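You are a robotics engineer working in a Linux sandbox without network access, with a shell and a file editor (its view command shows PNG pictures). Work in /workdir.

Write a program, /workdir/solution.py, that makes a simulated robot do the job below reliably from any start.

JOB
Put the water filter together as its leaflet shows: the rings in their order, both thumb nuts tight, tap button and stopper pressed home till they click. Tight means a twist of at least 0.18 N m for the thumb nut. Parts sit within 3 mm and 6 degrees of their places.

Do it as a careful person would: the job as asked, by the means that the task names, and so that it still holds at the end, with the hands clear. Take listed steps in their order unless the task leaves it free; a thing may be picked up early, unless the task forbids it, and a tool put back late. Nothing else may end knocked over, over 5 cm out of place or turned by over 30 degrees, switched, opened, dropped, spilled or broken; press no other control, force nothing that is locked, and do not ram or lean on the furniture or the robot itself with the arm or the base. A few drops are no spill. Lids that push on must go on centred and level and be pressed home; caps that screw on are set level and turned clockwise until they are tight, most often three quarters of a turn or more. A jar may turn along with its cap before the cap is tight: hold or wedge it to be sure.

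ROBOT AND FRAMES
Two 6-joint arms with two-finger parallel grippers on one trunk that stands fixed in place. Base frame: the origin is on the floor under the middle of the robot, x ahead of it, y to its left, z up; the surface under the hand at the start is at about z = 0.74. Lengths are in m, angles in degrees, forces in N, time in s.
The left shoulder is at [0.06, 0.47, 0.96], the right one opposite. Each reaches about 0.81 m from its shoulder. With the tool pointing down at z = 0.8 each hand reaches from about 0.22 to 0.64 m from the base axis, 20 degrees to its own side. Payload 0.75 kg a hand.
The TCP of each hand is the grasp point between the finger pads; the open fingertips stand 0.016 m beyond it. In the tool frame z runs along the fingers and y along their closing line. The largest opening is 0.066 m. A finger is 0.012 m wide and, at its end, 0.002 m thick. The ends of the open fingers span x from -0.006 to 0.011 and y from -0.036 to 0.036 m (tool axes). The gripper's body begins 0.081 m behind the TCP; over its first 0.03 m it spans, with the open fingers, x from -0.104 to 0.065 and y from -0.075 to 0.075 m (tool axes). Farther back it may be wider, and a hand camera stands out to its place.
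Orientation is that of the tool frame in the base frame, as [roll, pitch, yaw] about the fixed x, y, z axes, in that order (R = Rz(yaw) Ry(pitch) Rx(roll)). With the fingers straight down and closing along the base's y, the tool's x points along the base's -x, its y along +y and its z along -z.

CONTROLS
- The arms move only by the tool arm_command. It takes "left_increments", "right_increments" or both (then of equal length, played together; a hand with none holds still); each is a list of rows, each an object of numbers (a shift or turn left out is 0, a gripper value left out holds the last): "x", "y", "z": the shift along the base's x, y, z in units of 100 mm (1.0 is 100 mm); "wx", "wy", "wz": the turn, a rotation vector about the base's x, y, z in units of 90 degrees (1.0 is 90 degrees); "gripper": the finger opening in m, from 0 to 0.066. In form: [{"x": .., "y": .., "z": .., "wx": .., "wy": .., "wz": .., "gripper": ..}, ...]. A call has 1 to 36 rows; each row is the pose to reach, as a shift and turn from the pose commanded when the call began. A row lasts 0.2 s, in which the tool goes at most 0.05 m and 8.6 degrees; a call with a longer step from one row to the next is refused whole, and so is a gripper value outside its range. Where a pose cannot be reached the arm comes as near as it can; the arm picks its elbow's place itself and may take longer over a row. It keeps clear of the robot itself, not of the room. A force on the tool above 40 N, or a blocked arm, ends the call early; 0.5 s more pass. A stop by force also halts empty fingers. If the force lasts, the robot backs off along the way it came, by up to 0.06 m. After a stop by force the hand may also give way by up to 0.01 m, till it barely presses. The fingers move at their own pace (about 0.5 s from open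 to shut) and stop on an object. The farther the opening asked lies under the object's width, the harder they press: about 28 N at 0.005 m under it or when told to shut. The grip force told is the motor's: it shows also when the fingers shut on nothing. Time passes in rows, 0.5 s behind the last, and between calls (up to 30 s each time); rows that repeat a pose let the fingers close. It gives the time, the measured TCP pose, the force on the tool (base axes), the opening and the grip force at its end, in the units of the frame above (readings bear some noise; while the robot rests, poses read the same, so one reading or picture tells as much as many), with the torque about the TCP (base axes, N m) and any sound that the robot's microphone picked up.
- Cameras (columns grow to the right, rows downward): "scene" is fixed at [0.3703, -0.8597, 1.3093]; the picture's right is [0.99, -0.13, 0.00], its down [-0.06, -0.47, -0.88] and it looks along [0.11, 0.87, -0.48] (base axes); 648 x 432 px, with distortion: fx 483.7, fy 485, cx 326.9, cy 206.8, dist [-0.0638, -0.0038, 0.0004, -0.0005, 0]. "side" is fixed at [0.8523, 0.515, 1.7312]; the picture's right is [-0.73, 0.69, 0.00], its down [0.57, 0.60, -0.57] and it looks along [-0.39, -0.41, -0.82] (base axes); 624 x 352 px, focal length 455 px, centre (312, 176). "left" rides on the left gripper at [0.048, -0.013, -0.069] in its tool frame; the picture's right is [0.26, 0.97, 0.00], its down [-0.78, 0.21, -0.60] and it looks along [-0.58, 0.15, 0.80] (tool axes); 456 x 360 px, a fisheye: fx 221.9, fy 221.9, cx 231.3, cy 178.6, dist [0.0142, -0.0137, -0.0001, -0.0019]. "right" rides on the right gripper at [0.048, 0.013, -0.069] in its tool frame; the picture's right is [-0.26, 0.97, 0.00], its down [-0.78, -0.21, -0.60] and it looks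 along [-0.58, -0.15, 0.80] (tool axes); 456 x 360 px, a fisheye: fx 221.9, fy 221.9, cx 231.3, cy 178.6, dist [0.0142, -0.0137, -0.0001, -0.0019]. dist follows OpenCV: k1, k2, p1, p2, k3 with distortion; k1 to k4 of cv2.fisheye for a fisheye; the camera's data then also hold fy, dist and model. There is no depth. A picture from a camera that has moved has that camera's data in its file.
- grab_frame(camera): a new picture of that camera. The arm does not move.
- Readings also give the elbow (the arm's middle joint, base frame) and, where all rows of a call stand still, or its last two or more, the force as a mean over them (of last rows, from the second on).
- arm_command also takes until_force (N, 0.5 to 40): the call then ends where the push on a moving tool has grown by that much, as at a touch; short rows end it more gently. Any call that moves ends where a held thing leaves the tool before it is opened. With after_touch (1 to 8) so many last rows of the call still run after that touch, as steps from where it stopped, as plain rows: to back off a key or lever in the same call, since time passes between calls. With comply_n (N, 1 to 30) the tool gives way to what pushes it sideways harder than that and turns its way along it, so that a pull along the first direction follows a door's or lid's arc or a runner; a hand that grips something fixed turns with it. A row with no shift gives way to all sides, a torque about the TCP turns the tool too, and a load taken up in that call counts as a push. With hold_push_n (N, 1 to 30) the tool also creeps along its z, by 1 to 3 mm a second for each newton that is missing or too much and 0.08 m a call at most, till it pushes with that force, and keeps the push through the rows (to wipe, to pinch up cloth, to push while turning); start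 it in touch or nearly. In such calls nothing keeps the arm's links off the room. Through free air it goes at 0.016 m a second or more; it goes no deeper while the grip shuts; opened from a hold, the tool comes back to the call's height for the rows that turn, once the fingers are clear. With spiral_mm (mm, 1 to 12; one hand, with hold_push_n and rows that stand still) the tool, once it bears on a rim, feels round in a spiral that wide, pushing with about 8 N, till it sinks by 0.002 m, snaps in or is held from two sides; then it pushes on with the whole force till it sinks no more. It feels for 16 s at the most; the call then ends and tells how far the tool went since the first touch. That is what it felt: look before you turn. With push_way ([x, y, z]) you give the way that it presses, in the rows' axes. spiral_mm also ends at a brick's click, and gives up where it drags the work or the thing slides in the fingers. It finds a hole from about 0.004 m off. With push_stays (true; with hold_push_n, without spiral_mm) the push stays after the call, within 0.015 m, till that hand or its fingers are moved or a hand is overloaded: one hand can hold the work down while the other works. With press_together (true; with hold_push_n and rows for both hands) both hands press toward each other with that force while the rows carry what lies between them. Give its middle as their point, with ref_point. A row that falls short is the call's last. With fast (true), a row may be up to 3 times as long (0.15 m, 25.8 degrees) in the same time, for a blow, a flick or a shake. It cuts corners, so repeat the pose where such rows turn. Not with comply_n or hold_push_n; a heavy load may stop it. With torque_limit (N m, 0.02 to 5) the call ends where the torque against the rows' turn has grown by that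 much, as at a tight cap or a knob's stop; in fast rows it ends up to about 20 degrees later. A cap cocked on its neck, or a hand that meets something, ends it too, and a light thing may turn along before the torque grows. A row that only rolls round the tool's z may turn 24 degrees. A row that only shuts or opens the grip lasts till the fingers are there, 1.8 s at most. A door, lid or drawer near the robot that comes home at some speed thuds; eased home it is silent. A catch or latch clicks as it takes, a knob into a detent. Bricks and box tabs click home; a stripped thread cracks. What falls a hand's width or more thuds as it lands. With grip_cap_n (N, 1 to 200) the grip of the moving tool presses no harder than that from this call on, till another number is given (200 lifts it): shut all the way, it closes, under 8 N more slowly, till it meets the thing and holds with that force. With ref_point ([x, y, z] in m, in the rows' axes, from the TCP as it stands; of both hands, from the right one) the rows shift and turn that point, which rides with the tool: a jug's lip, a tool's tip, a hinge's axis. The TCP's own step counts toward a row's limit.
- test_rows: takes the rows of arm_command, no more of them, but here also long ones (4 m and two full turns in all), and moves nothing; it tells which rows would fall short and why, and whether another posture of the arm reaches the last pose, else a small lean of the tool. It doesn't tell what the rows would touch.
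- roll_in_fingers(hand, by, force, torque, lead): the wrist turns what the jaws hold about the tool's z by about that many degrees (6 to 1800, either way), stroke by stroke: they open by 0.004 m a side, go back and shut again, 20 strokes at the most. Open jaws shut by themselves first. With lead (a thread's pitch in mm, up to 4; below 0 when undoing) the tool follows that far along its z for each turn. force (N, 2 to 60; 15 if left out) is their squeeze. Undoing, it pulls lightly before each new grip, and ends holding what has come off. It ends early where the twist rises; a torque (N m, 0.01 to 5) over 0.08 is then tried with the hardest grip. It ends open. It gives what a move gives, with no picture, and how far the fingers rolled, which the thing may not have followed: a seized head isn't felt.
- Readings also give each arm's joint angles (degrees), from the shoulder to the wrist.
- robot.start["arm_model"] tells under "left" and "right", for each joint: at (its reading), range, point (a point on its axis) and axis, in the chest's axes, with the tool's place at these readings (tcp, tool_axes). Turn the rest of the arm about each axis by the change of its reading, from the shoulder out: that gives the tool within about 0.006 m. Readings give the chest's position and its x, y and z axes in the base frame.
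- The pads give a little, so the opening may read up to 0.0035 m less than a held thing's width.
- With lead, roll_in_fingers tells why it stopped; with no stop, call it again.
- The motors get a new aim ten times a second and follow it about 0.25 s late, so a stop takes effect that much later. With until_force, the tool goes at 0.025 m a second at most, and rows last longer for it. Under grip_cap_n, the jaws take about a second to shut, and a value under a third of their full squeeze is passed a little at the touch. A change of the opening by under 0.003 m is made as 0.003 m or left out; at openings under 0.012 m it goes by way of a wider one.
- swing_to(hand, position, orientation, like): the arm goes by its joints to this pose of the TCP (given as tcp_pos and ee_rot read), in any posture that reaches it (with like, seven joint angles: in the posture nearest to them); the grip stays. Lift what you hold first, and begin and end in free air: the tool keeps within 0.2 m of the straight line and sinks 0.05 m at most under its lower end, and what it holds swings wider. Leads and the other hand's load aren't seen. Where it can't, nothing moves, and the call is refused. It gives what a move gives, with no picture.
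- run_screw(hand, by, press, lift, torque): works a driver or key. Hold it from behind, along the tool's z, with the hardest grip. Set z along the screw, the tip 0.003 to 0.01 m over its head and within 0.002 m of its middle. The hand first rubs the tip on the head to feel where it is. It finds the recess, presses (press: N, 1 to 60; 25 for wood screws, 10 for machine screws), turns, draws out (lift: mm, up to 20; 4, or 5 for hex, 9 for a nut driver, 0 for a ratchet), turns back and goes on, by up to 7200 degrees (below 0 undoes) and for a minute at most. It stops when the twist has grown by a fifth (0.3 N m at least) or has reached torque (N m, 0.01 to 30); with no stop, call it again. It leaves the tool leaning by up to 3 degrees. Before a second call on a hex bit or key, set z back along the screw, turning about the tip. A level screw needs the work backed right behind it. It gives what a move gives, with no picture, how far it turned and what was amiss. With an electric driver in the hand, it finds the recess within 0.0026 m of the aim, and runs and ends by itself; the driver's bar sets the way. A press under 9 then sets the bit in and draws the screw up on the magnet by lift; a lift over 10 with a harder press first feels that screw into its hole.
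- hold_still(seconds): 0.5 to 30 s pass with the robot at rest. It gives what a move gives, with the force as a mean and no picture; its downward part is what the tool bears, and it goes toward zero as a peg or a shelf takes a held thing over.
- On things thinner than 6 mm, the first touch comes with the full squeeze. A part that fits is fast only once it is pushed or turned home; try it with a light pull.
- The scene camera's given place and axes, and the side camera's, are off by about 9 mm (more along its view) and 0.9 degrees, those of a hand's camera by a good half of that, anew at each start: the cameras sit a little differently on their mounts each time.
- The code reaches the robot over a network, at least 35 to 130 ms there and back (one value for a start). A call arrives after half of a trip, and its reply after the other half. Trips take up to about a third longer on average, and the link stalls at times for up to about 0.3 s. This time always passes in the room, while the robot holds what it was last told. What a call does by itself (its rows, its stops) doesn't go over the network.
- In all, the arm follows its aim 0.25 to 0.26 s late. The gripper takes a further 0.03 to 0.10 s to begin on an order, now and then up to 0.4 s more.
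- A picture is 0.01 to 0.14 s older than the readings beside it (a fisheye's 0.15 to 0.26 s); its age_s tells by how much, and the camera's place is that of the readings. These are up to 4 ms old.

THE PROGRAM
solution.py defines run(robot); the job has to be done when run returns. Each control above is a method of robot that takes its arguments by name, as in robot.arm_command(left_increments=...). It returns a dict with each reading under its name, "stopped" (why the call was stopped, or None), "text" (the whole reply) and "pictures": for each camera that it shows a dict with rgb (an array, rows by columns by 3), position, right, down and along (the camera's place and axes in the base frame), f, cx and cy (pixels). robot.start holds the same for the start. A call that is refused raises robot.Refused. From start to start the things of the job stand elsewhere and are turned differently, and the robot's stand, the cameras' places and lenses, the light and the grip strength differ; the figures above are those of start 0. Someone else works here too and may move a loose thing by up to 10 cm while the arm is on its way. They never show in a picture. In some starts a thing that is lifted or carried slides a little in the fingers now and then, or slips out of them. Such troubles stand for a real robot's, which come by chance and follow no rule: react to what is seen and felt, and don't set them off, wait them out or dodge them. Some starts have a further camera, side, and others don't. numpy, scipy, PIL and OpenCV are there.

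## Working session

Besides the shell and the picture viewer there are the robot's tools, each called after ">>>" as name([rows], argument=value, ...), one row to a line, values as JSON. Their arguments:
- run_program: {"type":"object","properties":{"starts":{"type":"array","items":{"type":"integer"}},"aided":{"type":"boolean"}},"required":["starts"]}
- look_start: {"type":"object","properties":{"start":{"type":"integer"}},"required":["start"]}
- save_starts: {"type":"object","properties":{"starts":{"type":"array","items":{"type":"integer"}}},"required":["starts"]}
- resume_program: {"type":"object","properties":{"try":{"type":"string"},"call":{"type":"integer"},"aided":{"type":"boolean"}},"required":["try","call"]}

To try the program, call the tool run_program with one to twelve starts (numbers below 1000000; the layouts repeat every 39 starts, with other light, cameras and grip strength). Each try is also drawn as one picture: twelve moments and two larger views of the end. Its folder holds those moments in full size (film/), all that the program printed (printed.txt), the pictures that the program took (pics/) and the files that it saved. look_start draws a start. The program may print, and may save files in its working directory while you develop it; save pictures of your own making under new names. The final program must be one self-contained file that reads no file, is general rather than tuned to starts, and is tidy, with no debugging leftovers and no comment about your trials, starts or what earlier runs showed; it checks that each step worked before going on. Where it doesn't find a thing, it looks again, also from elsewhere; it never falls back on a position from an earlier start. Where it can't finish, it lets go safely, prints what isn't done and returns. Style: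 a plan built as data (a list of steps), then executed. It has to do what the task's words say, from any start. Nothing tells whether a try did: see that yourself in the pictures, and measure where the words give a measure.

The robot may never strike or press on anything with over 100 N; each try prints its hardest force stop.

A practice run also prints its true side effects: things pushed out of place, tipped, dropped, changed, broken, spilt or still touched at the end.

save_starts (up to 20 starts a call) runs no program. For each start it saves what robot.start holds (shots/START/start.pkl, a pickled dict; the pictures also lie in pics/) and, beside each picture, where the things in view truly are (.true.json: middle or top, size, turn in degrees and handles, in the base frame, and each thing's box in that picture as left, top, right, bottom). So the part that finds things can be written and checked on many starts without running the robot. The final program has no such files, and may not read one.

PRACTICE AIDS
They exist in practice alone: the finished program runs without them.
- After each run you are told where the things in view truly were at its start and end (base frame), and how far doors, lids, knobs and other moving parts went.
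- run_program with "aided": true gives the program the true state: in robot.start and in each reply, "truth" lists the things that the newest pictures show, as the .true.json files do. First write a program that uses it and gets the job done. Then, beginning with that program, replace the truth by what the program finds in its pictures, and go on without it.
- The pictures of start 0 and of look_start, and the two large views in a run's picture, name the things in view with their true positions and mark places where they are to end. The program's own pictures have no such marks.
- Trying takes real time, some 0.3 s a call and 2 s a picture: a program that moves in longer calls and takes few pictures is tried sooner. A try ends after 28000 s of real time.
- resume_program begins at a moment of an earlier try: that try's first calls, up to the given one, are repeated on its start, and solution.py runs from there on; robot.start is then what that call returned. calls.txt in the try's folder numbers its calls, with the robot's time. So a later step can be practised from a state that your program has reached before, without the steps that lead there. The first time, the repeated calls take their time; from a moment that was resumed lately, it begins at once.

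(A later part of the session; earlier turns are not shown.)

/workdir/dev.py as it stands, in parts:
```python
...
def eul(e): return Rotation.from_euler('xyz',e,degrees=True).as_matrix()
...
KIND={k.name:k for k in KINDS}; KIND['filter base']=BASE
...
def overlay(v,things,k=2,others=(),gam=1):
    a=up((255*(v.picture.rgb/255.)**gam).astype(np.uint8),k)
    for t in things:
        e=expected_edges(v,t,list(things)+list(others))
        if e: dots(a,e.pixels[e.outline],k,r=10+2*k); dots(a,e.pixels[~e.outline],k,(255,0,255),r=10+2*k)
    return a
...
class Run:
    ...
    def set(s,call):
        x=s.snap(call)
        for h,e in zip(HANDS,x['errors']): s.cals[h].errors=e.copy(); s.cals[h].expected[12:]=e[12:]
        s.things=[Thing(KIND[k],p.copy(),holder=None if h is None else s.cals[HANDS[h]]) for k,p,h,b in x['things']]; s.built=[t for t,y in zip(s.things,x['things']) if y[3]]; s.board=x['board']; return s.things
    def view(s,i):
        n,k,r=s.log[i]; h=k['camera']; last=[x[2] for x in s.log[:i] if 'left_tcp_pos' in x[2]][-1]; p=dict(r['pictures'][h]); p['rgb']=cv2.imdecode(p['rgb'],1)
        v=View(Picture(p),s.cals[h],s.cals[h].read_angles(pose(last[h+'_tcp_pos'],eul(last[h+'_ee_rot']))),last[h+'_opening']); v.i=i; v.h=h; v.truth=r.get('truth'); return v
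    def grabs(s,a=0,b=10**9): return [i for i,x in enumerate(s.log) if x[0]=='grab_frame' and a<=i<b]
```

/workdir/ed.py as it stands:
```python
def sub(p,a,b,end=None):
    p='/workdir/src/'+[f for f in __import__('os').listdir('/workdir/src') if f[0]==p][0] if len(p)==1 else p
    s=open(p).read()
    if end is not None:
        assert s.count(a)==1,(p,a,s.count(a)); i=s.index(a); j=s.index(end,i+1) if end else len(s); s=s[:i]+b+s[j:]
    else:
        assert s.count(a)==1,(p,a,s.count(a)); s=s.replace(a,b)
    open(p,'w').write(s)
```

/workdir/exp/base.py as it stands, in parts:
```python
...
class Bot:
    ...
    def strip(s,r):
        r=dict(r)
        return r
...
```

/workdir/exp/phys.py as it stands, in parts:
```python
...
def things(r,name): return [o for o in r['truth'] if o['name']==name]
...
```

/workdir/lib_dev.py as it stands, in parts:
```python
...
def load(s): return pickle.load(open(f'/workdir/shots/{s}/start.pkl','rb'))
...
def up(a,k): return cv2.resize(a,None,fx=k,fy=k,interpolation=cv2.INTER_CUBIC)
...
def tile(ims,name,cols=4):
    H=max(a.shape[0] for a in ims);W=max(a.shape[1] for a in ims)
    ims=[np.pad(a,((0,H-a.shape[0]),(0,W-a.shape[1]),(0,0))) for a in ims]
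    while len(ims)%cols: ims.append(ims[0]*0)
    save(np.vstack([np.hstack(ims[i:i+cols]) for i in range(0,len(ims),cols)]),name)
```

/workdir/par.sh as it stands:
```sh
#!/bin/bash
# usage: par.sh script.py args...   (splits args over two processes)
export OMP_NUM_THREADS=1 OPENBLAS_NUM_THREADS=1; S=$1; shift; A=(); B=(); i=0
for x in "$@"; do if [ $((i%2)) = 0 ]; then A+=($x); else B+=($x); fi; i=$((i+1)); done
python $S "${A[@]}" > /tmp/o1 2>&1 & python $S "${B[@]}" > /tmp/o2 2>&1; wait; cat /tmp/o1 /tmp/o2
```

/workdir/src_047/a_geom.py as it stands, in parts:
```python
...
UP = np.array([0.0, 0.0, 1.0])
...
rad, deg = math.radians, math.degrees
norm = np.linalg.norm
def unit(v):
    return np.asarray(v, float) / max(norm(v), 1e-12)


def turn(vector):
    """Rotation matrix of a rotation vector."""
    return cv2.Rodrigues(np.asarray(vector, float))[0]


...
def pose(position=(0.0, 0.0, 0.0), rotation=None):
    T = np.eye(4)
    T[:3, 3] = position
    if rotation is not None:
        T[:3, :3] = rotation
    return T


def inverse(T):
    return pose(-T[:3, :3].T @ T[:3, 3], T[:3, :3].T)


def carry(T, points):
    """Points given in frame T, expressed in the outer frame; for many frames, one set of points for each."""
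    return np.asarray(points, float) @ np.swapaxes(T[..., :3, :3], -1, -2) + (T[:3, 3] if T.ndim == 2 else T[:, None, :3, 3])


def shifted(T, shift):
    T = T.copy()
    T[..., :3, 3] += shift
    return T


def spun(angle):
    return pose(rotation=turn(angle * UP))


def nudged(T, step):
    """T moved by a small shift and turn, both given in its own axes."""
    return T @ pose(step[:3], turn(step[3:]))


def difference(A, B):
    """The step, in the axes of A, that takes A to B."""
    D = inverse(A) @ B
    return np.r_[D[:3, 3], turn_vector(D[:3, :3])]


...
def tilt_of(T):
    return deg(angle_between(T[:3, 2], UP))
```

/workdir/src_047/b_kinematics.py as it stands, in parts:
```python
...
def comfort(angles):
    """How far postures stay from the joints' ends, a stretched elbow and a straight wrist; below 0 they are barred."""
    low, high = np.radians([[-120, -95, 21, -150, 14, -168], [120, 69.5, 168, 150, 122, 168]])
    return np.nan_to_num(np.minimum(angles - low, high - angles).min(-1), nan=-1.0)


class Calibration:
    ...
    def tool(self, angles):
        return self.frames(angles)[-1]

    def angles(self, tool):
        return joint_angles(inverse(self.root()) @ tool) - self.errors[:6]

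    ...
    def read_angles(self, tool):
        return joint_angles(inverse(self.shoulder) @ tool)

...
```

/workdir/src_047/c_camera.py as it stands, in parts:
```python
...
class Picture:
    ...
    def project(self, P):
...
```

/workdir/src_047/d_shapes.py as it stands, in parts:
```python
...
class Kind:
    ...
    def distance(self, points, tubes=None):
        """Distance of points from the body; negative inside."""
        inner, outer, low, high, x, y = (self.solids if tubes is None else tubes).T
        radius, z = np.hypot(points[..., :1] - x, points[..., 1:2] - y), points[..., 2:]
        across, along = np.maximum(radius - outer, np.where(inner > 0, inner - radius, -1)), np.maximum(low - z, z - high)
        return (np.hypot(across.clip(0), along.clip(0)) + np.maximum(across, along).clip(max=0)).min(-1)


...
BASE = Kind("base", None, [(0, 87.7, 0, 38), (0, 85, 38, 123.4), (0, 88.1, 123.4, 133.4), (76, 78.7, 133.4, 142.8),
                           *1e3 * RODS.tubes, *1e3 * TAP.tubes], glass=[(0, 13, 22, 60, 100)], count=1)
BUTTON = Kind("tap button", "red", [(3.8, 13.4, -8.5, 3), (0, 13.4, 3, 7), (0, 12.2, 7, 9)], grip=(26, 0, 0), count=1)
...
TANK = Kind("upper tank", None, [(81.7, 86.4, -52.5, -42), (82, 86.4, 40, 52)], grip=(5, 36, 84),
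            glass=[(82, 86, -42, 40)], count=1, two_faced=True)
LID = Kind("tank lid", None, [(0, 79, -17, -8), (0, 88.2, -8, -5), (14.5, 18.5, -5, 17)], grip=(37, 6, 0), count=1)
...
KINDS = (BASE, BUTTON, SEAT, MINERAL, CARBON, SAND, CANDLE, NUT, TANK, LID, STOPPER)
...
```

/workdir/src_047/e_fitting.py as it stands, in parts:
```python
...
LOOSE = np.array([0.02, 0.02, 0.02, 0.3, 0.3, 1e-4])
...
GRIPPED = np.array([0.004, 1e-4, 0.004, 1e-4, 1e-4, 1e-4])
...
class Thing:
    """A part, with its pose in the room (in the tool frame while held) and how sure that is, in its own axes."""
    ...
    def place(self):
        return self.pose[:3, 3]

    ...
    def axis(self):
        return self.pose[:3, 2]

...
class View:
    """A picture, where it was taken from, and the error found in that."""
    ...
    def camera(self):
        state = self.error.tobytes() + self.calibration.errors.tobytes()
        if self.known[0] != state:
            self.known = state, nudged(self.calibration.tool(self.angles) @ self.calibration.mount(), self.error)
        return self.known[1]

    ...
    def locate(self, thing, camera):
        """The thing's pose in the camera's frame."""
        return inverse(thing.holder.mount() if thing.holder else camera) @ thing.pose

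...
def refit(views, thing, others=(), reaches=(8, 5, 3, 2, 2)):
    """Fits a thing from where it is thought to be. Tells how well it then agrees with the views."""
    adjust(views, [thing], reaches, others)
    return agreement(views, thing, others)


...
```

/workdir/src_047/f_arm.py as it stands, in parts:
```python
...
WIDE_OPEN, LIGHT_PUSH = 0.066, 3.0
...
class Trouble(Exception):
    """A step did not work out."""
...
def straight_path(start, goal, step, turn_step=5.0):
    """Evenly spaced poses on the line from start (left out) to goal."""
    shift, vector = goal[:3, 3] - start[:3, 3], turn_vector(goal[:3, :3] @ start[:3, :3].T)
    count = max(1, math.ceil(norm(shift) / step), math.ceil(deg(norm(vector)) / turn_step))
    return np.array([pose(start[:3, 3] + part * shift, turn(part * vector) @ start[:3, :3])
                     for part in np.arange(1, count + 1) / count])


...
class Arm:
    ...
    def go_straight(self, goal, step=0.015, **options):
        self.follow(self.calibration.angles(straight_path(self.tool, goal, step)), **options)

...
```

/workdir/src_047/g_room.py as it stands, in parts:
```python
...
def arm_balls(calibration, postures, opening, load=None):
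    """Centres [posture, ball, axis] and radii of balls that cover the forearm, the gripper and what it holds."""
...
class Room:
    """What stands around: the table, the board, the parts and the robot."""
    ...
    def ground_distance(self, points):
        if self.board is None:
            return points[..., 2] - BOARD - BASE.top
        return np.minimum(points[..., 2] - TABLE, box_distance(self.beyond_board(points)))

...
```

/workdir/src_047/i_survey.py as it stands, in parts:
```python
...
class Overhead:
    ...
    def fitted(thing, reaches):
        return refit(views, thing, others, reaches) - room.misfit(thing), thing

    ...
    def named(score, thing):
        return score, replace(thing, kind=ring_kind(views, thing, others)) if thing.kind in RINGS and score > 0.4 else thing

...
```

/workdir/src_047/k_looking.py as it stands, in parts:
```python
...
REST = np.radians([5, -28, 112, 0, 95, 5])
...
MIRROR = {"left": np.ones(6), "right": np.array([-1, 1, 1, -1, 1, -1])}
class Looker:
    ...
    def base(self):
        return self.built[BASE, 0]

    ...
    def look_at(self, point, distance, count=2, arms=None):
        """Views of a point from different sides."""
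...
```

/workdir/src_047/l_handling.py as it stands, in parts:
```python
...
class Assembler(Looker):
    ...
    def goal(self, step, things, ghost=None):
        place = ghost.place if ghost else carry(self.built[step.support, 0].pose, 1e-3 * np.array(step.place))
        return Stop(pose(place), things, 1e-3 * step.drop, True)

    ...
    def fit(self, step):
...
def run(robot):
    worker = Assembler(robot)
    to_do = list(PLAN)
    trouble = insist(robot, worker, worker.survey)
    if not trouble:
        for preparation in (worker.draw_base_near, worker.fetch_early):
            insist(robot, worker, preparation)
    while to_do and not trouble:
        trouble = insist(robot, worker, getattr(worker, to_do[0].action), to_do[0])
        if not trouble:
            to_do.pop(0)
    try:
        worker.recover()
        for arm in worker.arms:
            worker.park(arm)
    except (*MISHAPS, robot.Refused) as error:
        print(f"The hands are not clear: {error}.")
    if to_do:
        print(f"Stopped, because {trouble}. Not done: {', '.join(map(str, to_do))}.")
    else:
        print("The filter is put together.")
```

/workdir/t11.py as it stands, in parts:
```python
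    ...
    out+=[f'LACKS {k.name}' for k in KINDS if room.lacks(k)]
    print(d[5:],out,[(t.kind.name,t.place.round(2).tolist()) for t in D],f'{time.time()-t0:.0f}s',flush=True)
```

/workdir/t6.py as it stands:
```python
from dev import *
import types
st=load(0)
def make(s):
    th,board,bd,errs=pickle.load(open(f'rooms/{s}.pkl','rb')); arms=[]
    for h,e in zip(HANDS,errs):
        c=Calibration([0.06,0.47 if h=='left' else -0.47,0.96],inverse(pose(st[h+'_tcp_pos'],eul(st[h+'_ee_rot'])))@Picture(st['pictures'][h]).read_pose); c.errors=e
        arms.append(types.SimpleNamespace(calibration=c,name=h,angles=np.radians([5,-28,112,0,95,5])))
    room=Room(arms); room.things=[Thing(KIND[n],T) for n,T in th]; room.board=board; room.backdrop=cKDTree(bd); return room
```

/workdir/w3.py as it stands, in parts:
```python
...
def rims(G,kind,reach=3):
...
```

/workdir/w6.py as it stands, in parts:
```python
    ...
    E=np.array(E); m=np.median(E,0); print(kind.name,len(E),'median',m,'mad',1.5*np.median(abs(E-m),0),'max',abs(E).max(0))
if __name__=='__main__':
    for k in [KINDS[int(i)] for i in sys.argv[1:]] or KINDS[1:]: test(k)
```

```bash
cd /workdir && awk '/^tighten .* -39/{p=1} /^fit/{p=0} p' runs/047_start258/out.txt | cut -c1-190 | tail -24; echo; awk '/^fit .* tap button/{p=1} /^press/{p=0} p' runs/047_start256/out.txt | cut -c1-170 | head -40
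```

```text
  =stroke   35/35 [432.4 -10.1 966. ] a0.33 off[ 0.8 -0.7  2.7] M0.22  
  =stroke   35/35 [431.7  -9.8 965.3] a0.30 off[ 0.6 -0.7  2.1] M0.21  
  =stroke   35/35 [432.3 -10.6 965.2] a0.30 off[ 1.  -0.8  1.2] M0.2  
  =stroke   35/35 [431.9 -10.8 964.9] a0.35 off[0.  0.1 5.2] M0.25  
  !! 1099 None stopped in row 16 (right hand): the torque grew by the amount asked; the commanded pose is now the measured one
  =stroke   14/35 [431.9 -10.4 964.2] a0.32 off[ 0.1 -1.4  2.4] M-0.46  
  !! 1106 None stopped in row 12 (right hand): the held thing left the tool; the commanded pose is now the measured one
  =stroke   28/35 [432.  -10.2 964.2] a0.67 off[-16.8   8.2  -2.4] M-0.12  
  XX stroke Trouble the fingers missed the thumb nut
recover [1111 2264s] 
find_base_again [1114 2268s] 
  =measure_base  False [433.1 -49.9] 179.7 a0.10 
  =measure_base  True [421.8 -22.5] 167.7 a0.49 
  =measure_base  True [422.2 -22.6] 166.9 a0.44 
tighten [1191 2445s] tighten a thumb nut -39
  =plan_stroke left  144deg lean24 
  =close_in 0.0009807 aside[-0.2 -0.7] 
  !! 1204 None stopped in row 5 (left hand): the torque grew by the amount asked; the commanded pose is now the measured one
  =stroke   2/35 [429.6  15.9 964.8] a0.33 off[-0.1  0.6  1.1] M-0.54  
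  !! 1209 None stopped in row 4 (left hand): the torque grew by the amount asked; the commanded pose is now the measured one
  =stroke   2/35 [429.5  15.9 965. ] a0.78 off[1.1 2.4 0.3] M-0.44  
  find_base_again [1215 2479s] 
    =measure_base  True [422.4 -22.4] 167.3 a0.39 
  =check  1 miss[-0.2  1.4  0. ] a0.76  

fit [218 528s] fit the tap button 0
  search [218 528s] 
  rec 0.6411 tap button[474.5, 330.6, 760.8]t0
  =inspect tap button[474.5, 330.6, 760.8]t0 from tap button[474.3, 329.9, 760.6]t0  
  =plan_move left lean12 c0.6 ->([0.5, 0.08, 0.76], 0)  cpu4
  pick [222 556s] tap button[474.5, 330.6, 760.8]t0 left lean12 c0.6 ->([0.5, 0.08, 0.76], 0)
    =close_in 0.0008388 aside[-0.5 -0.4] 
    =see_in_hand  [ 3.7  0.1 12.3] ax[-11.8  -0. ] a0.67 op26.5 
  set_down [237 580s] left
    =lower 0.02141  
  rec 0.5655 tap button[508.4, 77.0, 760.7]t0
  =inspect tap button[508.4, 77.0, 760.7]t0 from tap button[505.9, 79.2, 761.9]t1  
  =plan_move right lean36 c4.2 ->FINAL  
  pick [250 607s] tap button[508.4, 77.0, 760.7]t0 right lean36 c4.2 ->FINAL
    =close_in 0.02303 aside[1.6 2.5] 
    XX pick Trouble something is in the way to the tap button
recover [262 635s] 
find_base_again [265 639s] 
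  =measure_base  True [571.6 -93.8] -98.5 a0.52 
fit [281 692s] fit the tap button 0
  search [281 692s] 
  rec 0.6156 tap button[508.2, 76.8, 760.6]t0
  =inspect tap button[508.2, 76.8, 760.6]t0 from tap button[508.4, 77.0, 760.7]t0  
  =plan_move right lean36 c7.2 ->FINAL  cpu4
  pick [288 714s] tap button[508.2, 76.8, 760.6]t0 right lean36 c7.2 ->FINAL
    =close_in 0.0004122 aside[0.8 0.1] 
    =see_in_hand  [ 4.2  0.  10.7] ax[-37.   0.] a0.71 op26.5 
  =see_in_hand  [ 4.4  0.  10.8] ax[-37.   0.] a0.64 op26.5 
  =base_stands  True a0.52 
  line_up [305 751s] right fit the tap button 0
    =close_in -0.0001086 aside[ 0.2 -0.4] 
    =see_in_hand  [ 4.6 -0.  10.5] ax[-37.   0.] a0.65 op26.5 
    =close_in 0.000364 aside[0.6 0.6] 
    =see_in_hand  [ 4.6 -0.  10.5] ax[-37.   0.] a0.66 op26.5 
    =close_in 0.0004597 aside[-1.6  0.4] 
    =see_in_hand  [ 4.6 -0.  10.4] ax[-37.   0.] a0.67 op26.5 
    =close_in 0.0002021 aside[-1.3 -0.2] 
    =see_in_hand  [ 4.6 -0.  10.5] ax[-37.   0.] a0.65 op26.5 
    =close_in -0.0003111 aside[-0.2 -0.4] 
    =see_in_hand  [ 4.6 -0.  10.5] ax[-37.   0.] a0.66 op26.5 
```

```bash
cd /workdir && head -40 runs/047_start246/out.txt | cut -c1-170; cat y1.py
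```

```text
survey [1 0s] 
  search [73 188s] base tap button rubber seat mineral ring carbon ring sand ring ceramic candle thumb nut upper tank tank lid filler stopper
draw_base_near [73 188s] 
  =plan_stroke right  132deg lean30 
  =plan_stroke left  124deg lean30 
fetch_early [73 188s] 
  rec 0.5543 tap button[623.8, -37.7, 755.3]t88
  =inspect tap button[623.8, -37.7, 755.3]t88 from tap button[624.7, -36.9, 753.6]t85  
  fetch [78 215s] tap button[623.8, -37.7, 755.3]t88
    =plan_fetch   cpu4
    =find_blocker base[478.6, -4.3, 752.1]t0  cpu9
    draw_base [78 215s] 
      =base_stands  True a0.50 
      =close_in 0.0005416 aside[-0.6 -0.5] 
      find_base_again [94 257s] 
        =measure_base  True [438.7  -6.8] 179.4 a0.56 
    =plan_fetch right lean42 c4.7 ->([0.44, -0.23, 0.77], 90)  cpu5
    pick [109 302s] tap button[623.8, -37.7, 755.3]t88 right lean42 c4.7 ->([0.44, -0.23, 0.77], 90)
      =close_in 0.0008591 aside[ 0.1 -0.3] 
      =see_in_hand  [ 3.4 -0.3 13.3] ax[-55.2 -14.8] a0.52 op29.1 
    set_down [123 331s] right
      =lower 0.01962  
fit [130 348s] fit the tap button 0
  search [130 348s] 
  rec 0.5361 tap button[443.8, -229.6, 766.0]t93
  =inspect tap button[443.8, -229.6, 766.0]t93 from tap button[435.5, -228.4, 765.0]t90  
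  =plan_move right lean39 c0.6 ->FINAL  
  pick [134 366s] tap button[443.8, -229.6, 766.0]t93 right lean39 c0.6 ->FINAL
    =close_in 0.0007299 aside[-0.1 -0.3] 
    =see_in_hand  [ 1.2 -0.  10.8] ax[-50.6  -0. ] a0.61 op26.6 
  =see_in_hand  [1.1 0.  9.3] ax[-55.1  -0. ] a0.71 op26.6 
  =base_stands  True a0.51 
  line_up [151 394s] right fit the tap button 0
    =close_in -0.0003617 aside[-0.2 -0.7] 
    =see_in_hand  [1.1 0.  9.3] ax[-55.1  -0. ] a0.70 op26.6 
    =close_in 0.0001054 aside[ 0.1 -1.9] 
    =see_in_hand  [1.1 0.  9.3] ax[-55.1  -0. ] a0.70 op26.6 
    =close_in 0.0006512 aside[-0.2 -1.5] 
    =see_in_hand  [1.1 0.  9.3] ax[-55.1  -0. ] a0.70 op26.6 
    =close_in -0.001859 aside[ 0.2 -1.9] 
from dev import *
R=Run(sys.argv[1]); ims=[]
for i in map(int,sys.argv[2:]):
    i=R.grabs(i)[0]; T=R.set(i); v=R.view(i); ims.append(overlay(v,[t for t in T],k=2 if len(sys.argv)<6 else 1)); print(i)
tile(ims,'a',2)
```

```bash
cd /workdir && cat > y9.py <<'E'
from dev import *
# zoomed crops round a named kind: y9.py run kindword calls...
R=Run(sys.argv[1]); ims=[]
for i in map(int,sys.argv[3:]):
    i=R.grabs(i)[0]; T=R.set(i+1); v=R.view(i)
    c=[t for t in T if sys.argv[2] in t.kind.name]; t=min(c,key=lambda t:norm(v.locate(t,v.camera())[:3,3]))
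    u=v.picture.project(v.locate(t,v.camera())[:3,3]); k=4; a=overlay(v,[t],k=k); b=up(v.picture.rgb,k)
    x,y=np.clip(u*k-160,0,[456*k-320,360*k-320]).astype(int); ims.append(np.vstack([b[y:y+320,x:x+320],a[y:y+320,x:x+320]]))
    f=replace(t,pose=t.pose@pose(rotation=turn([math.pi,0,0])),spread=GRIPPED if t.holder else LOOSE); g=replace(t,spread=f.spread)
    print(i,'as is',round(refit([v],g),2),'flipped',round(refit([v],f),2))
tile(ims,'a',4)
E
python - <<'E'
from dev import *
R=Run('runs/047_start246'); print(R.grabs(73,160), R.grabs(466,500))
E
python y9.py runs/047_start246 button 73 76 130 133 146 149 490 493
```

```text
[75, 77, 80, 97, 100, 102, 105, 108, 111, 122, 131, 133, 135, 148, 150] [467, 469, 471, 473, 475, 477, 491, 493]
75 as is 0.57 flipped 0.49
77 as is 0.56 flipped 0.49
131 as is 0.16 flipped 0.21
133 as is 0.59 flipped 0.73
148 as is 0.48 flipped 0.58
150 as is 0.71 flipped 0.56
491 as is 0.59 flipped 0.59
493 as is 0.54 flipped 0.49
```

View /workdir/v/a.png

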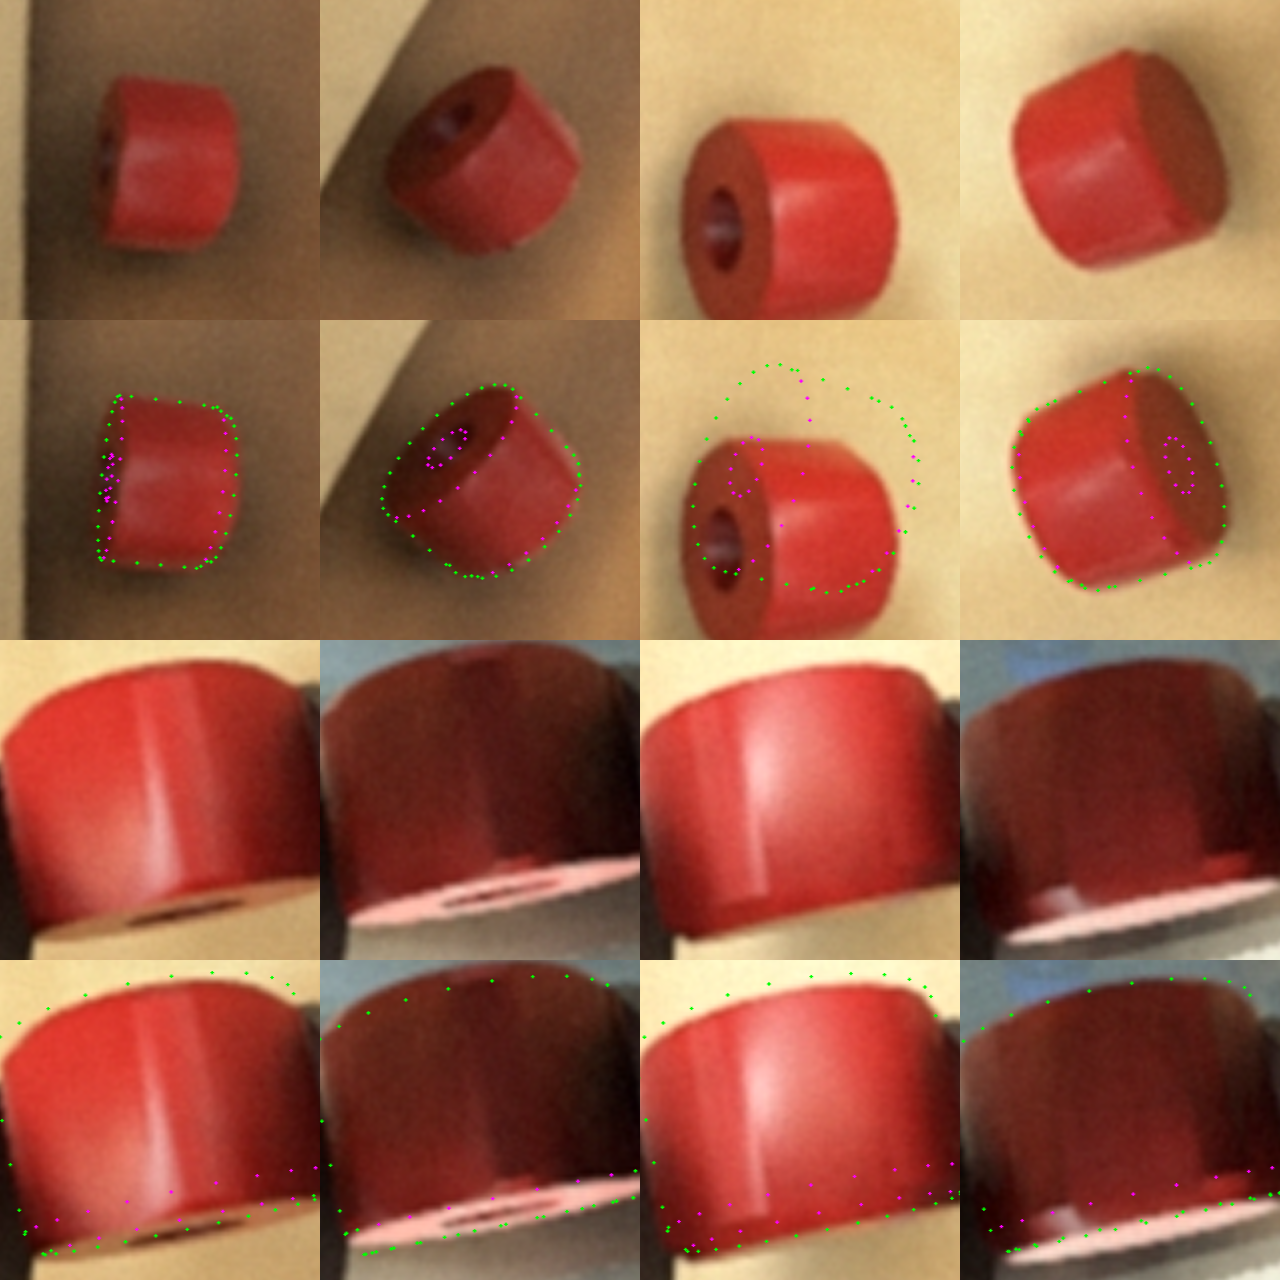

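```bash
cd /workdir && python - <<'E'
from dev import *
R=Run('runs/047_start256'); T=R.set(255)
cal=R.cals['right']
import types
room=Room([types.SimpleNamespace(calibration=c) for c in R.cals.values()]); room.board=R.board; room.things=T
for i in range(250,263):
    n,k,r=R.log[i]
    if 'right_tcp_pos' in r:
        q=cal.read_angles(pose(r['right_tcp_pos'],eul(r['right_ee_rot'])))
        P,rad_=arm_balls(cal,q[None],r['right_opening'])
        g={t.kind.name+str(t.place.round(2)):round(1e3*(t.kind.distance(carry(inverse(t.pose),P[0]))-rad_).min(),1) for t in T}
        print(i,n,[x for x in k if 'incr' in x],cal.tool(q)[:3,3]*1e3,r['right_force'],np.degrees(q).round(0),round(deg(comfort(q))),sorted(g.items(),key=lambda x:x[1])[:2],r.get('stopped'))
print(R.grabs(250,265))
E
sed -n 256,262p runs/047_start256/calls.txt | cut -c1-200
```

```text
250 arm_command ['left_increments'] [ 272.64 -489.85 1084.49] [-0.3, -0.1, 0.4] [ -5. -28. 112.  -0.  95.  -5.] 27 [('rubber seat[ 0.41 -0.41  0.76]', np.float64(327.8)), ('thumb nut[ 0.38 -0.25  0.76]', np.float64(371.6))] None
251 arm_command ['right_increments'] [ 548.08 -146.54 1130.42] [-12.3, -10.5, -6.1] [ 36.  20.  59. -10.  60.  17.] 38 [('base[ 0.57 -0.09  0.75]', np.float64(146.0)), ('filler stopper[ 0.49 -0.2   0.76]', np.float64(342.9))] None
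252 arm_command ['right_increments'] [503.89  80.42 821.55] [-3.9, -6.0, 3.1] [ 53.  65.  36. -14.  45.  27.] 5 [('base[ 0.57 -0.09  0.75]', np.float64(16.3)), ('ceramic candle[0.39 0.03 0.78]', np.float64(30.5))] None
253 arm_command ['right_increments'] [508.46  68.36 810.76] [12.7, 16.2, -6.2] [ 53.  64.  37. -13.  45.  26.] 5 [('base[ 0.57 -0.09  0.75]', np.float64(5.1)), ('tap button[0.51 0.08 0.76]', np.float64(23.4))] None
255 arm_command ['right_increments'] [507.3   70.64 787.58] [-13.0, -19.1, 4.5] [ 53.  67.  37. -14.  44.  27.] 2 [('tap button[0.51 0.08 0.76]', np.float64(3.7)), ('base[ 0.57 -0.09  0.75]', np.float64(6.7))] None
256 arm_command ['right_increments'] [504.59  75.77 793.06] [17.1, 22.1, -6.3] [ 53.  66.  38. -14.  42.  27.] 3 [('ceramic candle[0.39 0.03 0.78]', np.float64(7.8)), ('tap button[0.51 0.08 0.76]', np.float64(9.4))] None
257 arm_command ['right_increments'] [504.29  75.46 792.76] [9.2, 13.1, -5.5] [ 53.  66.  38. -14.  42.  27.] 3 [('ceramic candle[0.39 0.03 0.78]', np.float64(7.5)), ('tap button[0.51 0.08 0.76]', np.float64(9.3))] None
258 arm_command ['right_increments'] [504.88  75.68 793.47] [5.6, 7.6, -2.0] [ 53.  66.  38. -14.  42.  28.] 3 [('ceramic candle[0.39 0.03 0.78]', np.float64(8.0)), ('tap button[0.51 0.08 0.76]', np.float64(9.9))] None
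259 arm_command ['right_increments'] [506.05  75.41 794.28] [-7.1, -10.5, 1.3] [ 53.  66.  38. -15.  41.  28.] 4 [('ceramic candle[0.39 0.03 0.78]', np.float64(8.7)), ('base[ 0.57 -0.09  0.75]', np.float64(9.9))] None
260 arm_command ['right_increments'] [505.86  75.41 794.18] [-13.6, -17.4, 2.7] [ 53.  66.  38. -15.  42.  29.] 4 [('ceramic candle[0.39 0.03 0.78]', np.float64(8.6)), ('base[ 0.57 -0.09  0.75]', np.float64(10.0))] None
261 arm_command ['right_increments'] [506.71  77.33 794.48] [-1.9, -2.7, 4.5] [ 53.  66.  38. -15.  41.  28.] 3 [('ceramic candle[0.39 0.03 0.78]', np.float64(8.9)), ('tap button[0.51 0.08 0.76]', np.float64(10.4))] None
262 arm_command ['right_increments'] [507.36  77.75 793.78] [9.9, 12.1, -0.8] [ 53.  66.  38. -15.  40.  29.] 3 [('ceramic candle[0.39 0.03 0.78]', np.float64(8.5)), ('tap button[0.51 0.08 0.76]', np.float64(10.1))] None
[254]
256 630.1 s arm_command
257 630.9 s arm_command
258 631.9 s arm_command
259 633.0 s arm_command
260 634.0 s arm_command
261 635.0 s arm_command
262 636.1 s arm_command
```

```bash
cd /workdir && python - <<'E'
from ed import sub
sub('i','''    score, thing = other if other[0] > flat[0] + 0.03''','''    other = max(other, fitted(turned_over(other[1]), (5, 3, 2, 2)), key=lambda fit: fit[0])
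    score, thing = other if other[0] > flat[0] + 0.03 and 5 < tilt_of(other[1].pose) < 175 or other[0] > flat[0] + 0.15 else flat
    return named(score, turned_over(thing) if thing.kind.two_faced and thing.axis[2] < 0 else thing)


''','def find_large')
sub('i','''def recognise(room''','''def turned_over(thing):
    return replace(thing, pose=nudged(thing.pose, [0, 0, 0, math.pi, 0, 0]))


def recognise(room''')
E
sed -n '/^def turned_over/,/^def find_large/p' src/i_survey.py
cat > t12.py <<'E'
from dev import *
import types
R=Run('runs/047_start246'); T=R.set(130); V=[R.view(131),R.view(133)]
room=Room([types.SimpleNamespace(calibration=c) for c in R.cals.values()]); room.board=R.board
b=[t for t in T if t.kind is BUTTON][0]; room.things=[t for t in T if t is not b]
s,t=recognise(room,V,[BUTTON],b.place,guess=b); print(s,t.place,t.axis,'guess',b.axis,'was',[x for x in R.set(134) if x.kind is BUTTON][0].axis)
E
python t12.py
cat > coll.py <<'E'
from dev import *
out={}
for d in sorted(glob.glob('runs/04*')+glob.glob('runs/03[4-9]*')):
    try: S=pickle.load(open(d+'/snaps.pkl','rb'))
    except: continue
    s=[x for x in S if x['name'] in('prepare','draw_base_near')]
    if s and len(s[0]['things'])==18 and not d.endswith('046_start233'): out[int(d.split('start')[1])%39]=s[0]
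pickle.dump(out,open('layouts.pkl','wb')); print(sorted(out),len(out))
for n,s in sorted(out.items()):
    B=s['board']; b=s['things'][0][1]; d=difference(B,b)
    print(n,'board',B[:2,3].round(3),round(deg(math.atan2(B[1,0],B[0,0])),1),'base on board',d[:2].round(3),round(deg(math.atan2((inverse(B)@b)[1,0],(inverse(B)@b)[0,0]))),[f"{k[:6]}{round(tilt_of(p))}" for k,p,_,_ in s['things'] if tilt_of(p)>40])
E
python coll.py
```

```text
def turned_over(thing):
    return replace(thing, pose=nudged(thing.pose, [0, 0, 0, math.pi, 0, 0]))


def recognise(room, views, kinds, place, thorough=True, guess=None):
    """The part that fits best at a place, lying flat or in any other way, and its score. A guess comes with close views."""
    views = views if guess else best_views(views, np.r_[place[:2], PART_HEIGHT], room.things, 6)
    others = [other for other in room.things if norm(other.place[:2] - place[:2]) < other.kind.extent + 0.15]
    inset = -room.beyond_board(np.r_[place[:2], BOARD])[:2].max()

    def fitted(thing, reaches):
        return refit(views, thing, others, reaches) - room.misfit(thing), thing

    def best(trials):
        rough = sorted((fitted(thing, (10, 6, 3) if guess else (5, 3)) for thing in trials), key=lambda fit: -fit[0])
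        return max((fitted(thing, (3, 2, 2)) for _, thing in rough[:4]), key=lambda fit: fit[0])

    def named(score, thing):
        return score, replace(thing, kind=ring_kind(views, thing, others)) if thing.kind in RINGS and score > 0.4 else thing

    flat = best([Thing(kind, lying(kind, place, axis, room.level_at(place)), FLAT if thorough or inset > 0.008 else LOOSE)
                 for kind in kinds for axis in (UP, -UP)[:2 - kind.two_faced]])
    if not thorough or flat[0] > 0.68 and not -0.03 < inset < 0.004 and not guess:
        return named(*flat)
    other = best([Thing(kind, lying(kind, place, slanted(tilt, heading), room.level_at(place, 0.01)), LOOSE)
                  for kind in ([flat[1].kind] if flat[0] > 0.68 else kinds) for tilt in (25, 52, 90, 130, 160)[:5 - 2 * kind.two_faced]
                  for heading in HEADINGS[::1 + (tilt > 135)]] + [replace(guess, spread=LOOSE) for guess in [guess] if guess])
    other = max(other, fitted(turned_over(other[1]), (5, 3, 2, 2)), key=lambda fit: fit[0])
    score, thing = other if other[0] > flat[0] + 0.03 and 5 < tilt_of(other[1].pose) < 175 or other[0] > flat[0] + 0.15 else flat
    return named(score, turned_over(thing) if thing.kind.two_faced and thing.axis[2] < 0 else thing)


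def find_large(room, views):
0.6891777474325474 [ 0.44 -0.23  0.77] [-0.23  0.97  0.01] guess [-0.  1.  0.] was [ 0.17 -0.98 -0.05]
[] 0
```

```bash
cd /workdir && sed -i 's/==18/==17/' coll.py && python coll.py
```

```text
[0, 1, 2, 3, 4, 5, 6, 7, 8, 9, 10, 11, 12, 13, 14, 15, 16, 17, 18, 19, 20, 21, 22, 23, 24, 25, 26, 27, 28, 29, 30, 31, 32, 33, 34, 35, 36, 37, 38] 39
0 board [0.4 0.1] -2.5 base on board [0.04 0.  ] -180 []
1 board [ 0.47 -0.03] 0.0 base on board [0.04 0.  ] -180 []
2 board [0.41 0.04] -1.2 base on board [ 0.1  -0.01] 172 []
3 board [ 0.4  -0.03] 1.0 base on board [0.04 0.  ] -180 ['thumb 46']
4 board [ 0.39 -0.03] -2.5 base on board [ 0.13 -0.02] -176 []
5 board [ 0.54 -0.03] 0.0 base on board [0.04 0.  ] -180 []
6 board [ 0.44 -0.1 ] 2.0 base on board [ 0.04 -0.  ] 180 ['filler180']
7 board [0.51 0.02] 2.8 base on board [ 0.08 -0.01] -178 []
8 board [ 0.45 -0.11] -1.2 base on board [ 0.04 -0.  ] 180 ['tap bu42']
9 board [0.52 0.05] 2.5 base on board [0.04 0.  ] -180 []
10 board [0.41 0.06] 3.0 base on board [0.04 0.  ] -180 ['thumb 91']
11 board [0.48 0.01] -1.2 base on board [ 0.04 -0.  ] -180 ['filler54', 'tap bu86', 'thumb 59']
12 board [ 0.44 -0.  ] -1.0 base on board [0.04 0.  ] 180 ['filler54', 'tap bu85']
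13 board [ 0.4  -0.01] -3.2 base on board [ 0.04 -0.  ] -180 []
14 board [ 0.45 -0.05] -0.5 base on board [0.04 0.  ] 180 []
15 board [ 0.44 -0.03] 0.0 base on board [0.04 0.  ] -180 []
16 board [0.39 0.07] 1.0 base on board [0.04 0.  ] -180 []
17 board [ 0.44 -0.04] -0.5 base on board [0.04 0.  ] 180 []
18 board [ 0.44 -0.12] 1.5 base on board [ 0.04 -0.  ] 180 []
19 board [0.39 0.07] 1.0 base on board [ 0.05 -0.  ] 180 ['filler180', 'thumb 53']
20 board [ 0.47 -0.05] 0.8 base on board [0.07 0.01] -180 []
21 board [ 0.45 -0.02] 3.7 base on board [ 0.04 -0.  ] -180 ['tap bu144']
22 board [0.53 0.  ] -0.8 base on board [ 0.08 -0.02] -88 []
23 board [0.44 0.06] -0.8 base on board [ 0.04 -0.  ] 180 ['filler180']
24 board [ 0.47 -0.04] -0.5 base on board [ 0.04 -0.  ] 180 []
25 board [ 0.46 -0.04] 3.2 base on board [0.04 0.  ] -180 ['thumb 90']
26 board [ 0.44 -0.07] 1.5 base on board [0.04 0.  ] 180 ['filler180']
27 board [0.38 0.06] -1.0 base on board [0.04 0.  ] 180 []
28 board [ 0.43 -0.05] -2.8 base on board [0.04 0.  ] -180 ['cerami90']
29 board [ 0.44 -0.03] 2.0 base on board [0.04 0.  ] 180 ['filler180', 'thumb 88']
30 board [0.51 0.01] -1.5 base on board [0.04 0.  ] -180 ['cerami164']
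31 board [ 0.51 -0.03] 2.5 base on board [ 0.04 -0.  ] -180 []
32 board [0.47 0.07] -4.0 base on board [0.04 0.  ] -180 []
33 board [ 0.48 -0.06] -1.0 base on board [ 0.04 -0.  ] 180 []
34 board [ 0.44 -0.03] -0.2 base on board [0.04 0.  ] -180 ['tap bu94']
35 board [ 0.39 -0.  ] 0.5 base on board [ 0.04 -0.  ] 180 []
36 board [ 0.48 -0.04] -1.0 base on board [0.04 0.  ] 180 []
37 board [ 0.45 -0.11] 0.2 base on board [ 0.04 -0.  ] -180 ['filler51', 'tap bu86']
38 board [0.49 0.  ] -2.5 base on board [0.04 0.  ] 180 []
```

```bash
cd /workdir && python - <<'E'
from ed import sub
sub('l','''        """The base as it would stand after a pull on its tap, towards the robot."""
        return Thing(BASE, shifted(self.base.pose, 0.05 * unit(self.base.pose[:3, 0] - [0.6, 0, 0])))
''','''        """The base as it would stand after a move by its tap, more or less along that and towards the robot."""
        along = self.base.pose[:3, 0] * (-1 if self.base.pose[0, 0] > 0.5 else 1)
        return Thing(BASE, shifted(self.base.pose, 0.05 * unit(along - [0.6, 0, 0])))
''')
E
cat > dry.py <<'E'
from t6 import *
import io, contextlib
LAY=pickle.load(open('layouts.pkl','rb')); ROOMS=sorted(int(f[6:-4]) for f in glob.glob('rooms/*.pkl'))
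def synth(seed):
    r=np.random.default_rng(seed); n=r.choice(ROOMS); room=make(n); B=room.board
    def rel(m): return [(KIND[k],inverse(LAY[m]['board'])@p) for k,p,_,_ in LAY[m]['things']]
    def some(kind,side):
        c=sorted([p for k,p in rel(r.integers(39)) if k is kind],key=lambda p:p[1,3]); p=B@c[side]
        return Thing(kind,shifted(p,np.r_[r.normal(0,0.004,2),0]))
    room.things=[]
    for kind in (BASE,TANK,LID)+tuple(k for k in KINDS if k not in (BASE,TANK,LID)):
        for side in range(kind.count):
            for tries in range(500):
                t=some(kind,side)
                if kind is BASE and r.random()<0.15: t.pose=t.pose@spun(math.pi/2*r.integers(1,4))
                P=carry(t.pose,kind.rims[:,:3])
                if t.place[0]>0.215 and P[:,0].max()<0.73 and room.backdrop.query(P[:,:2])[0].min()>0.01 and abs(room.ground_distance(P).min())<0.004 and all(norm(o.place[:2]-t.place[:2])>o.kind.radius+kind.radius+0.008 and o.kind.distance(carry(inverse(o.pose),P)).min()>0.01 for o in room.things): break
            else: return synth(seed+100000)
            room.things.append(t)
    return room,n
EV=[]
class DArm(Arm):
    def __init__(s,a): s.name,s.calibration=a.name,a.calibration; s.angles=REST*MIRROR[a.name]; s.opening=WIDE_OPEN; s.held=None; s.clicked=True; s.reply={}; s.want=0
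    def follow(s,postures,grip=None,**k):
        if comfort(postures).min()<-s.leeway: raise Trouble(f"the {s.name} arm cannot go that way")
        s.angles=postures[-1]; s.opening=s.opening if grip is None else grip
    def close_in(s,goal,point,way=-UP):
        s.follow(s.calibration.angles(np.vstack([straight_path(s.tool,shifted(goal,-0.03*way),0.01),straight_path(shifted(goal,-0.03*way),goal,0.004)]))); return 0
    def lower(s,h):
        if s.held: h=max(h,s.tool[2,3]-max(ROOM.ground_distance(carry(s.tool@s.held.pose,s.held.kind.rims[:,:3])).min(),0))
        s.go_straight(shifted(s.tool,(h-s.tool[2,3])*UP)); return 0
    def relax(s): pass
    def set_grip(s,o): s.opening=o or s.want
    def look(s): return View(None,s.calibration,s.angles,s.opening)
class Dry(Assembler):
    def __init__(s,robot):
        s.room=ROOM; s.arms=ROOM.arms=[DArm(a) for a in ROOM.arms]; s.built={(BASE,0):ROOM.things[0]}; s.last_seen=[]
    def survey(s): pass
    def clicked(s): return True
    def confirm(s,arm,thing): arm.want=thing.kind.width-0.001; return np.zeros(3)
    def see_in_hand(s,arm,view): pass
    def see_nut(s,arm,nut): pass
    def base_stands(s,v): return True
    def find_base_again(s): s.look_at(carry(s.base.pose,[0.03,0,0.19]),0.12,1)
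    def inspect(s,t):
        n=len(s.look_at(t.place+t.kind.top*UP,0.035+t.kind.radius))
        if n<2: EV.append(f'views{n}:{t.kind.name[:6]}')
        t.doubted=False; return t
    def check(s,step,part,v): part.pose=s.goal(step,[]).pose
    def stroke(s,arm,nut,count):
        if not hasattr(nut,'n'): nut.n=1; EV.append(f'st{count*4+4}')
        return 2,True
    def pick(s,t,m):
        if m.cost>5: EV.append(f'c{m.cost:.0f}:{t.kind.name[:6]}')
        super().pick(t,m)
    def set_down(s,a,st): EV.append('S'+a.held.kind.name[:4]); return super().set_down(a,st)
    def draw_base(s): EV.append('D'); super().draw_base()
_T=Trouble.__init__
def _t(s,m): EV.append('X('+m.replace('the ','')+')'); _T(s,m)
Trouble.__init__=_t
if __name__=='__main__':
    Assembler=Dry
    for s in sys.argv[1:]:
        ROOM,n=synth(int(s)); EV.clear(); t0=time.time(); b=ROOM.things[0].pose; head=f"{s} L{n} base{b[:2,3].round(2)}{deg(math.atan2(b[1,0],b[0,0])):.0f}"
        o=io.StringIO()
        with contextlib.redirect_stdout(o): run(types.SimpleNamespace(Refused=KeyboardInterrupt))
        o=o.getvalue().strip(); print(head,'OK' if o=='The filter is put together.' else 'FAIL '+o[:90],' '.join(EV[:24]),f'{time.time()-t0:.0f}s',flush=True)
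E
timeout 500 ./par.sh dry.py 0 1 2 3 4 5 | cut -c1-400
```

```text
Traceback (most recent call last):
  File "/workdir/dry.py", line 66, in <module>
    with contextlib.redirect_stdout(o): run(types.SimpleNamespace(Refused=KeyboardInterrupt))
                                        ~~~^^^^^^^^^^^^^^^^^^^^^^^^^^^^^^^^^^^^^^^^^^^^^^^^^^
  File "/workdir/src/l_handling.py", line 427, in run
    worker = Assembler(robot)
  File "/workdir/src/k_looking.py", line 15, in __init__
    self.arms = [Arm(robot, name) for name in HANDS]
                 ~~~^^^^^^^^^^^^^
  File "/workdir/src/f_arm.py", line 56, in __init__
    start = robot.start
            ^^^^^^^^^^^
AttributeError: 'types.SimpleNamespace' object has no attribute 'start'
Traceback (most recent call last):
  File "/workdir/dry.py", line 66, in <module>
    with contextlib.redirect_stdout(o): run(types.SimpleNamespace(Refused=KeyboardInterrupt))
                                        ~~~^^^^^^^^^^^^^^^^^^^^^^^^^^^^^^^^^^^^^^^^^^^^^^^^^^
  File "/workdir/src/l_handling.py", line 427, in run
    worker = Assembler(robot)
  File "/workdir/src/k_looking.py", line 15, in __init__
    self.arms = [Arm(robot, name) for name in HANDS]
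                 ~~~^^^^^^^^^^^^^
  File "/workdir/src/f_arm.py", line 56, in __init__
    start = robot.start
            ^^^^^^^^^^^
AttributeError: 'types.SimpleNamespace' object has no attribute 'start'
```

```bash
cd /workdir && sed -i 's/^    Assembler=Dry/    run.__globals__["Assembler"]=Dry/' dry.py && timeout 500 ./par.sh dry.py 0 1 2 3 4 5 | cut -c1-400
```

```text
Traceback (most recent call last):
  File "/workdir/dry.py", line 66, in <module>
    with contextlib.redirect_stdout(o): run(types.SimpleNamespace(Refused=KeyboardInterrupt))
                                        ~~~^^^^^^^^^^^^^^^^^^^^^^^^^^^^^^^^^^^^^^^^^^^^^^^^^^
  File "/workdir/src/l_handling.py", line 434, in run
    trouble = insist(robot, worker, getattr(worker, to_do[0].action), to_do[0])
  File "/workdir/src/l_handling.py", line 418, in insist
    action(*arguments)
    ~~~~~~^^^^^^^^^^^^
  File "/workdir/src/l_handling.py", line 272, in fit
    part, views = self.bring(step), []
                  ~~~~~~~~~~^^^^^^
  File "/workdir/src/l_handling.py", line 219, in bring
    part = self.inspect(part if part in self.loose(step.kind) else self.choose(step))
                                                                   ~~~~~~~~~~~^^^^^^
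  File "/workdir/src/l_handling.py", line 205, in choose
    self.search([step.kind])
    ~~~~~~~~~~~^^^^^^^^^^^^^
  File "/workdir/src/k_looking.py", line 142, in search
    self.forget_gone(views, self.loose())
    ~~~~~~~~~~~~~~~~^^^^^^^^^^^^^^^^^^^^^
  File "/workdir/src/k_looking.py", line 94, in forget_gone
    near = [view for view in best_views(views, thing.place, self.room.around(thing), 3)
                             ~~~~~~~~~~^^^^^^^^^^^^^^^^^^^^^^^^^^^^^^^^^^^^^^^^^^^^^^^^
  File "/workdir/src/i_survey.py", line 157, in best_views
    rated.append(view.sees(local, others, view.camera()).mean() ** 2 / norm(local[0]))
                 ~~~~~~~~~^^^^^^^^^^^^^^^^^^^^^^^^^^^^^^
  File "/workdir/src/e_fitting.py", line 64, in sees
    seen = self.picture.contains(self.picture.project(points))
           ^^^^^^^^^^^^^^^^^^^^^
AttributeError: 'NoneType' object has no attribute 'contains'
1 L20 base[ 0.52 -0.05]-179 OK Suppe Stap  st124 st100 67s
3 L30 base[0.54 0.01]179 OK Scera D Sfill st128 st136 62s
5 L26 base[ 0.48 -0.07]-178 OK st216 st128 59s
```

```bash
cd /workdir && python - <<'E'
from ed import sub
sub('dry.py','''    def survey(s): pass
''','''    def survey(s): pass
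    def search(s,*a): pass
    def search_on_things(s,*a): pass
''')
sub('dry.py','''    def inspect(s,t):
''','''    def inspect(s,t):
        if t not in ROOM.things: return None
''')
E
timeout 570 ./par.sh dry.py 0 2 4 6 7 8 9 10 | cut -c1-400
```

```text
(no output)
```

```bash
cd /workdir && pkill -f dry.py; cut -c1-500 /tmp/o1 /tmp/o2
```

```text
0 L31 base[ 0.55 -0.02]-88 FAIL Stopped, because the filler stopper is out of reach. Not done: fit the filler stopper, pre D D D Stank Stap  Scera Scera st156 st240 Suppe X(filler stopper is out of reach) X(filler stopper is out of reach) X(filler stopper is out of reach) X(filler stopper is out of reach) X(filler stopper is out of reach) X(filler stopper is out of reach) X(filler stopper is out of reach) X(filler stopper is out of reach) 157s
```

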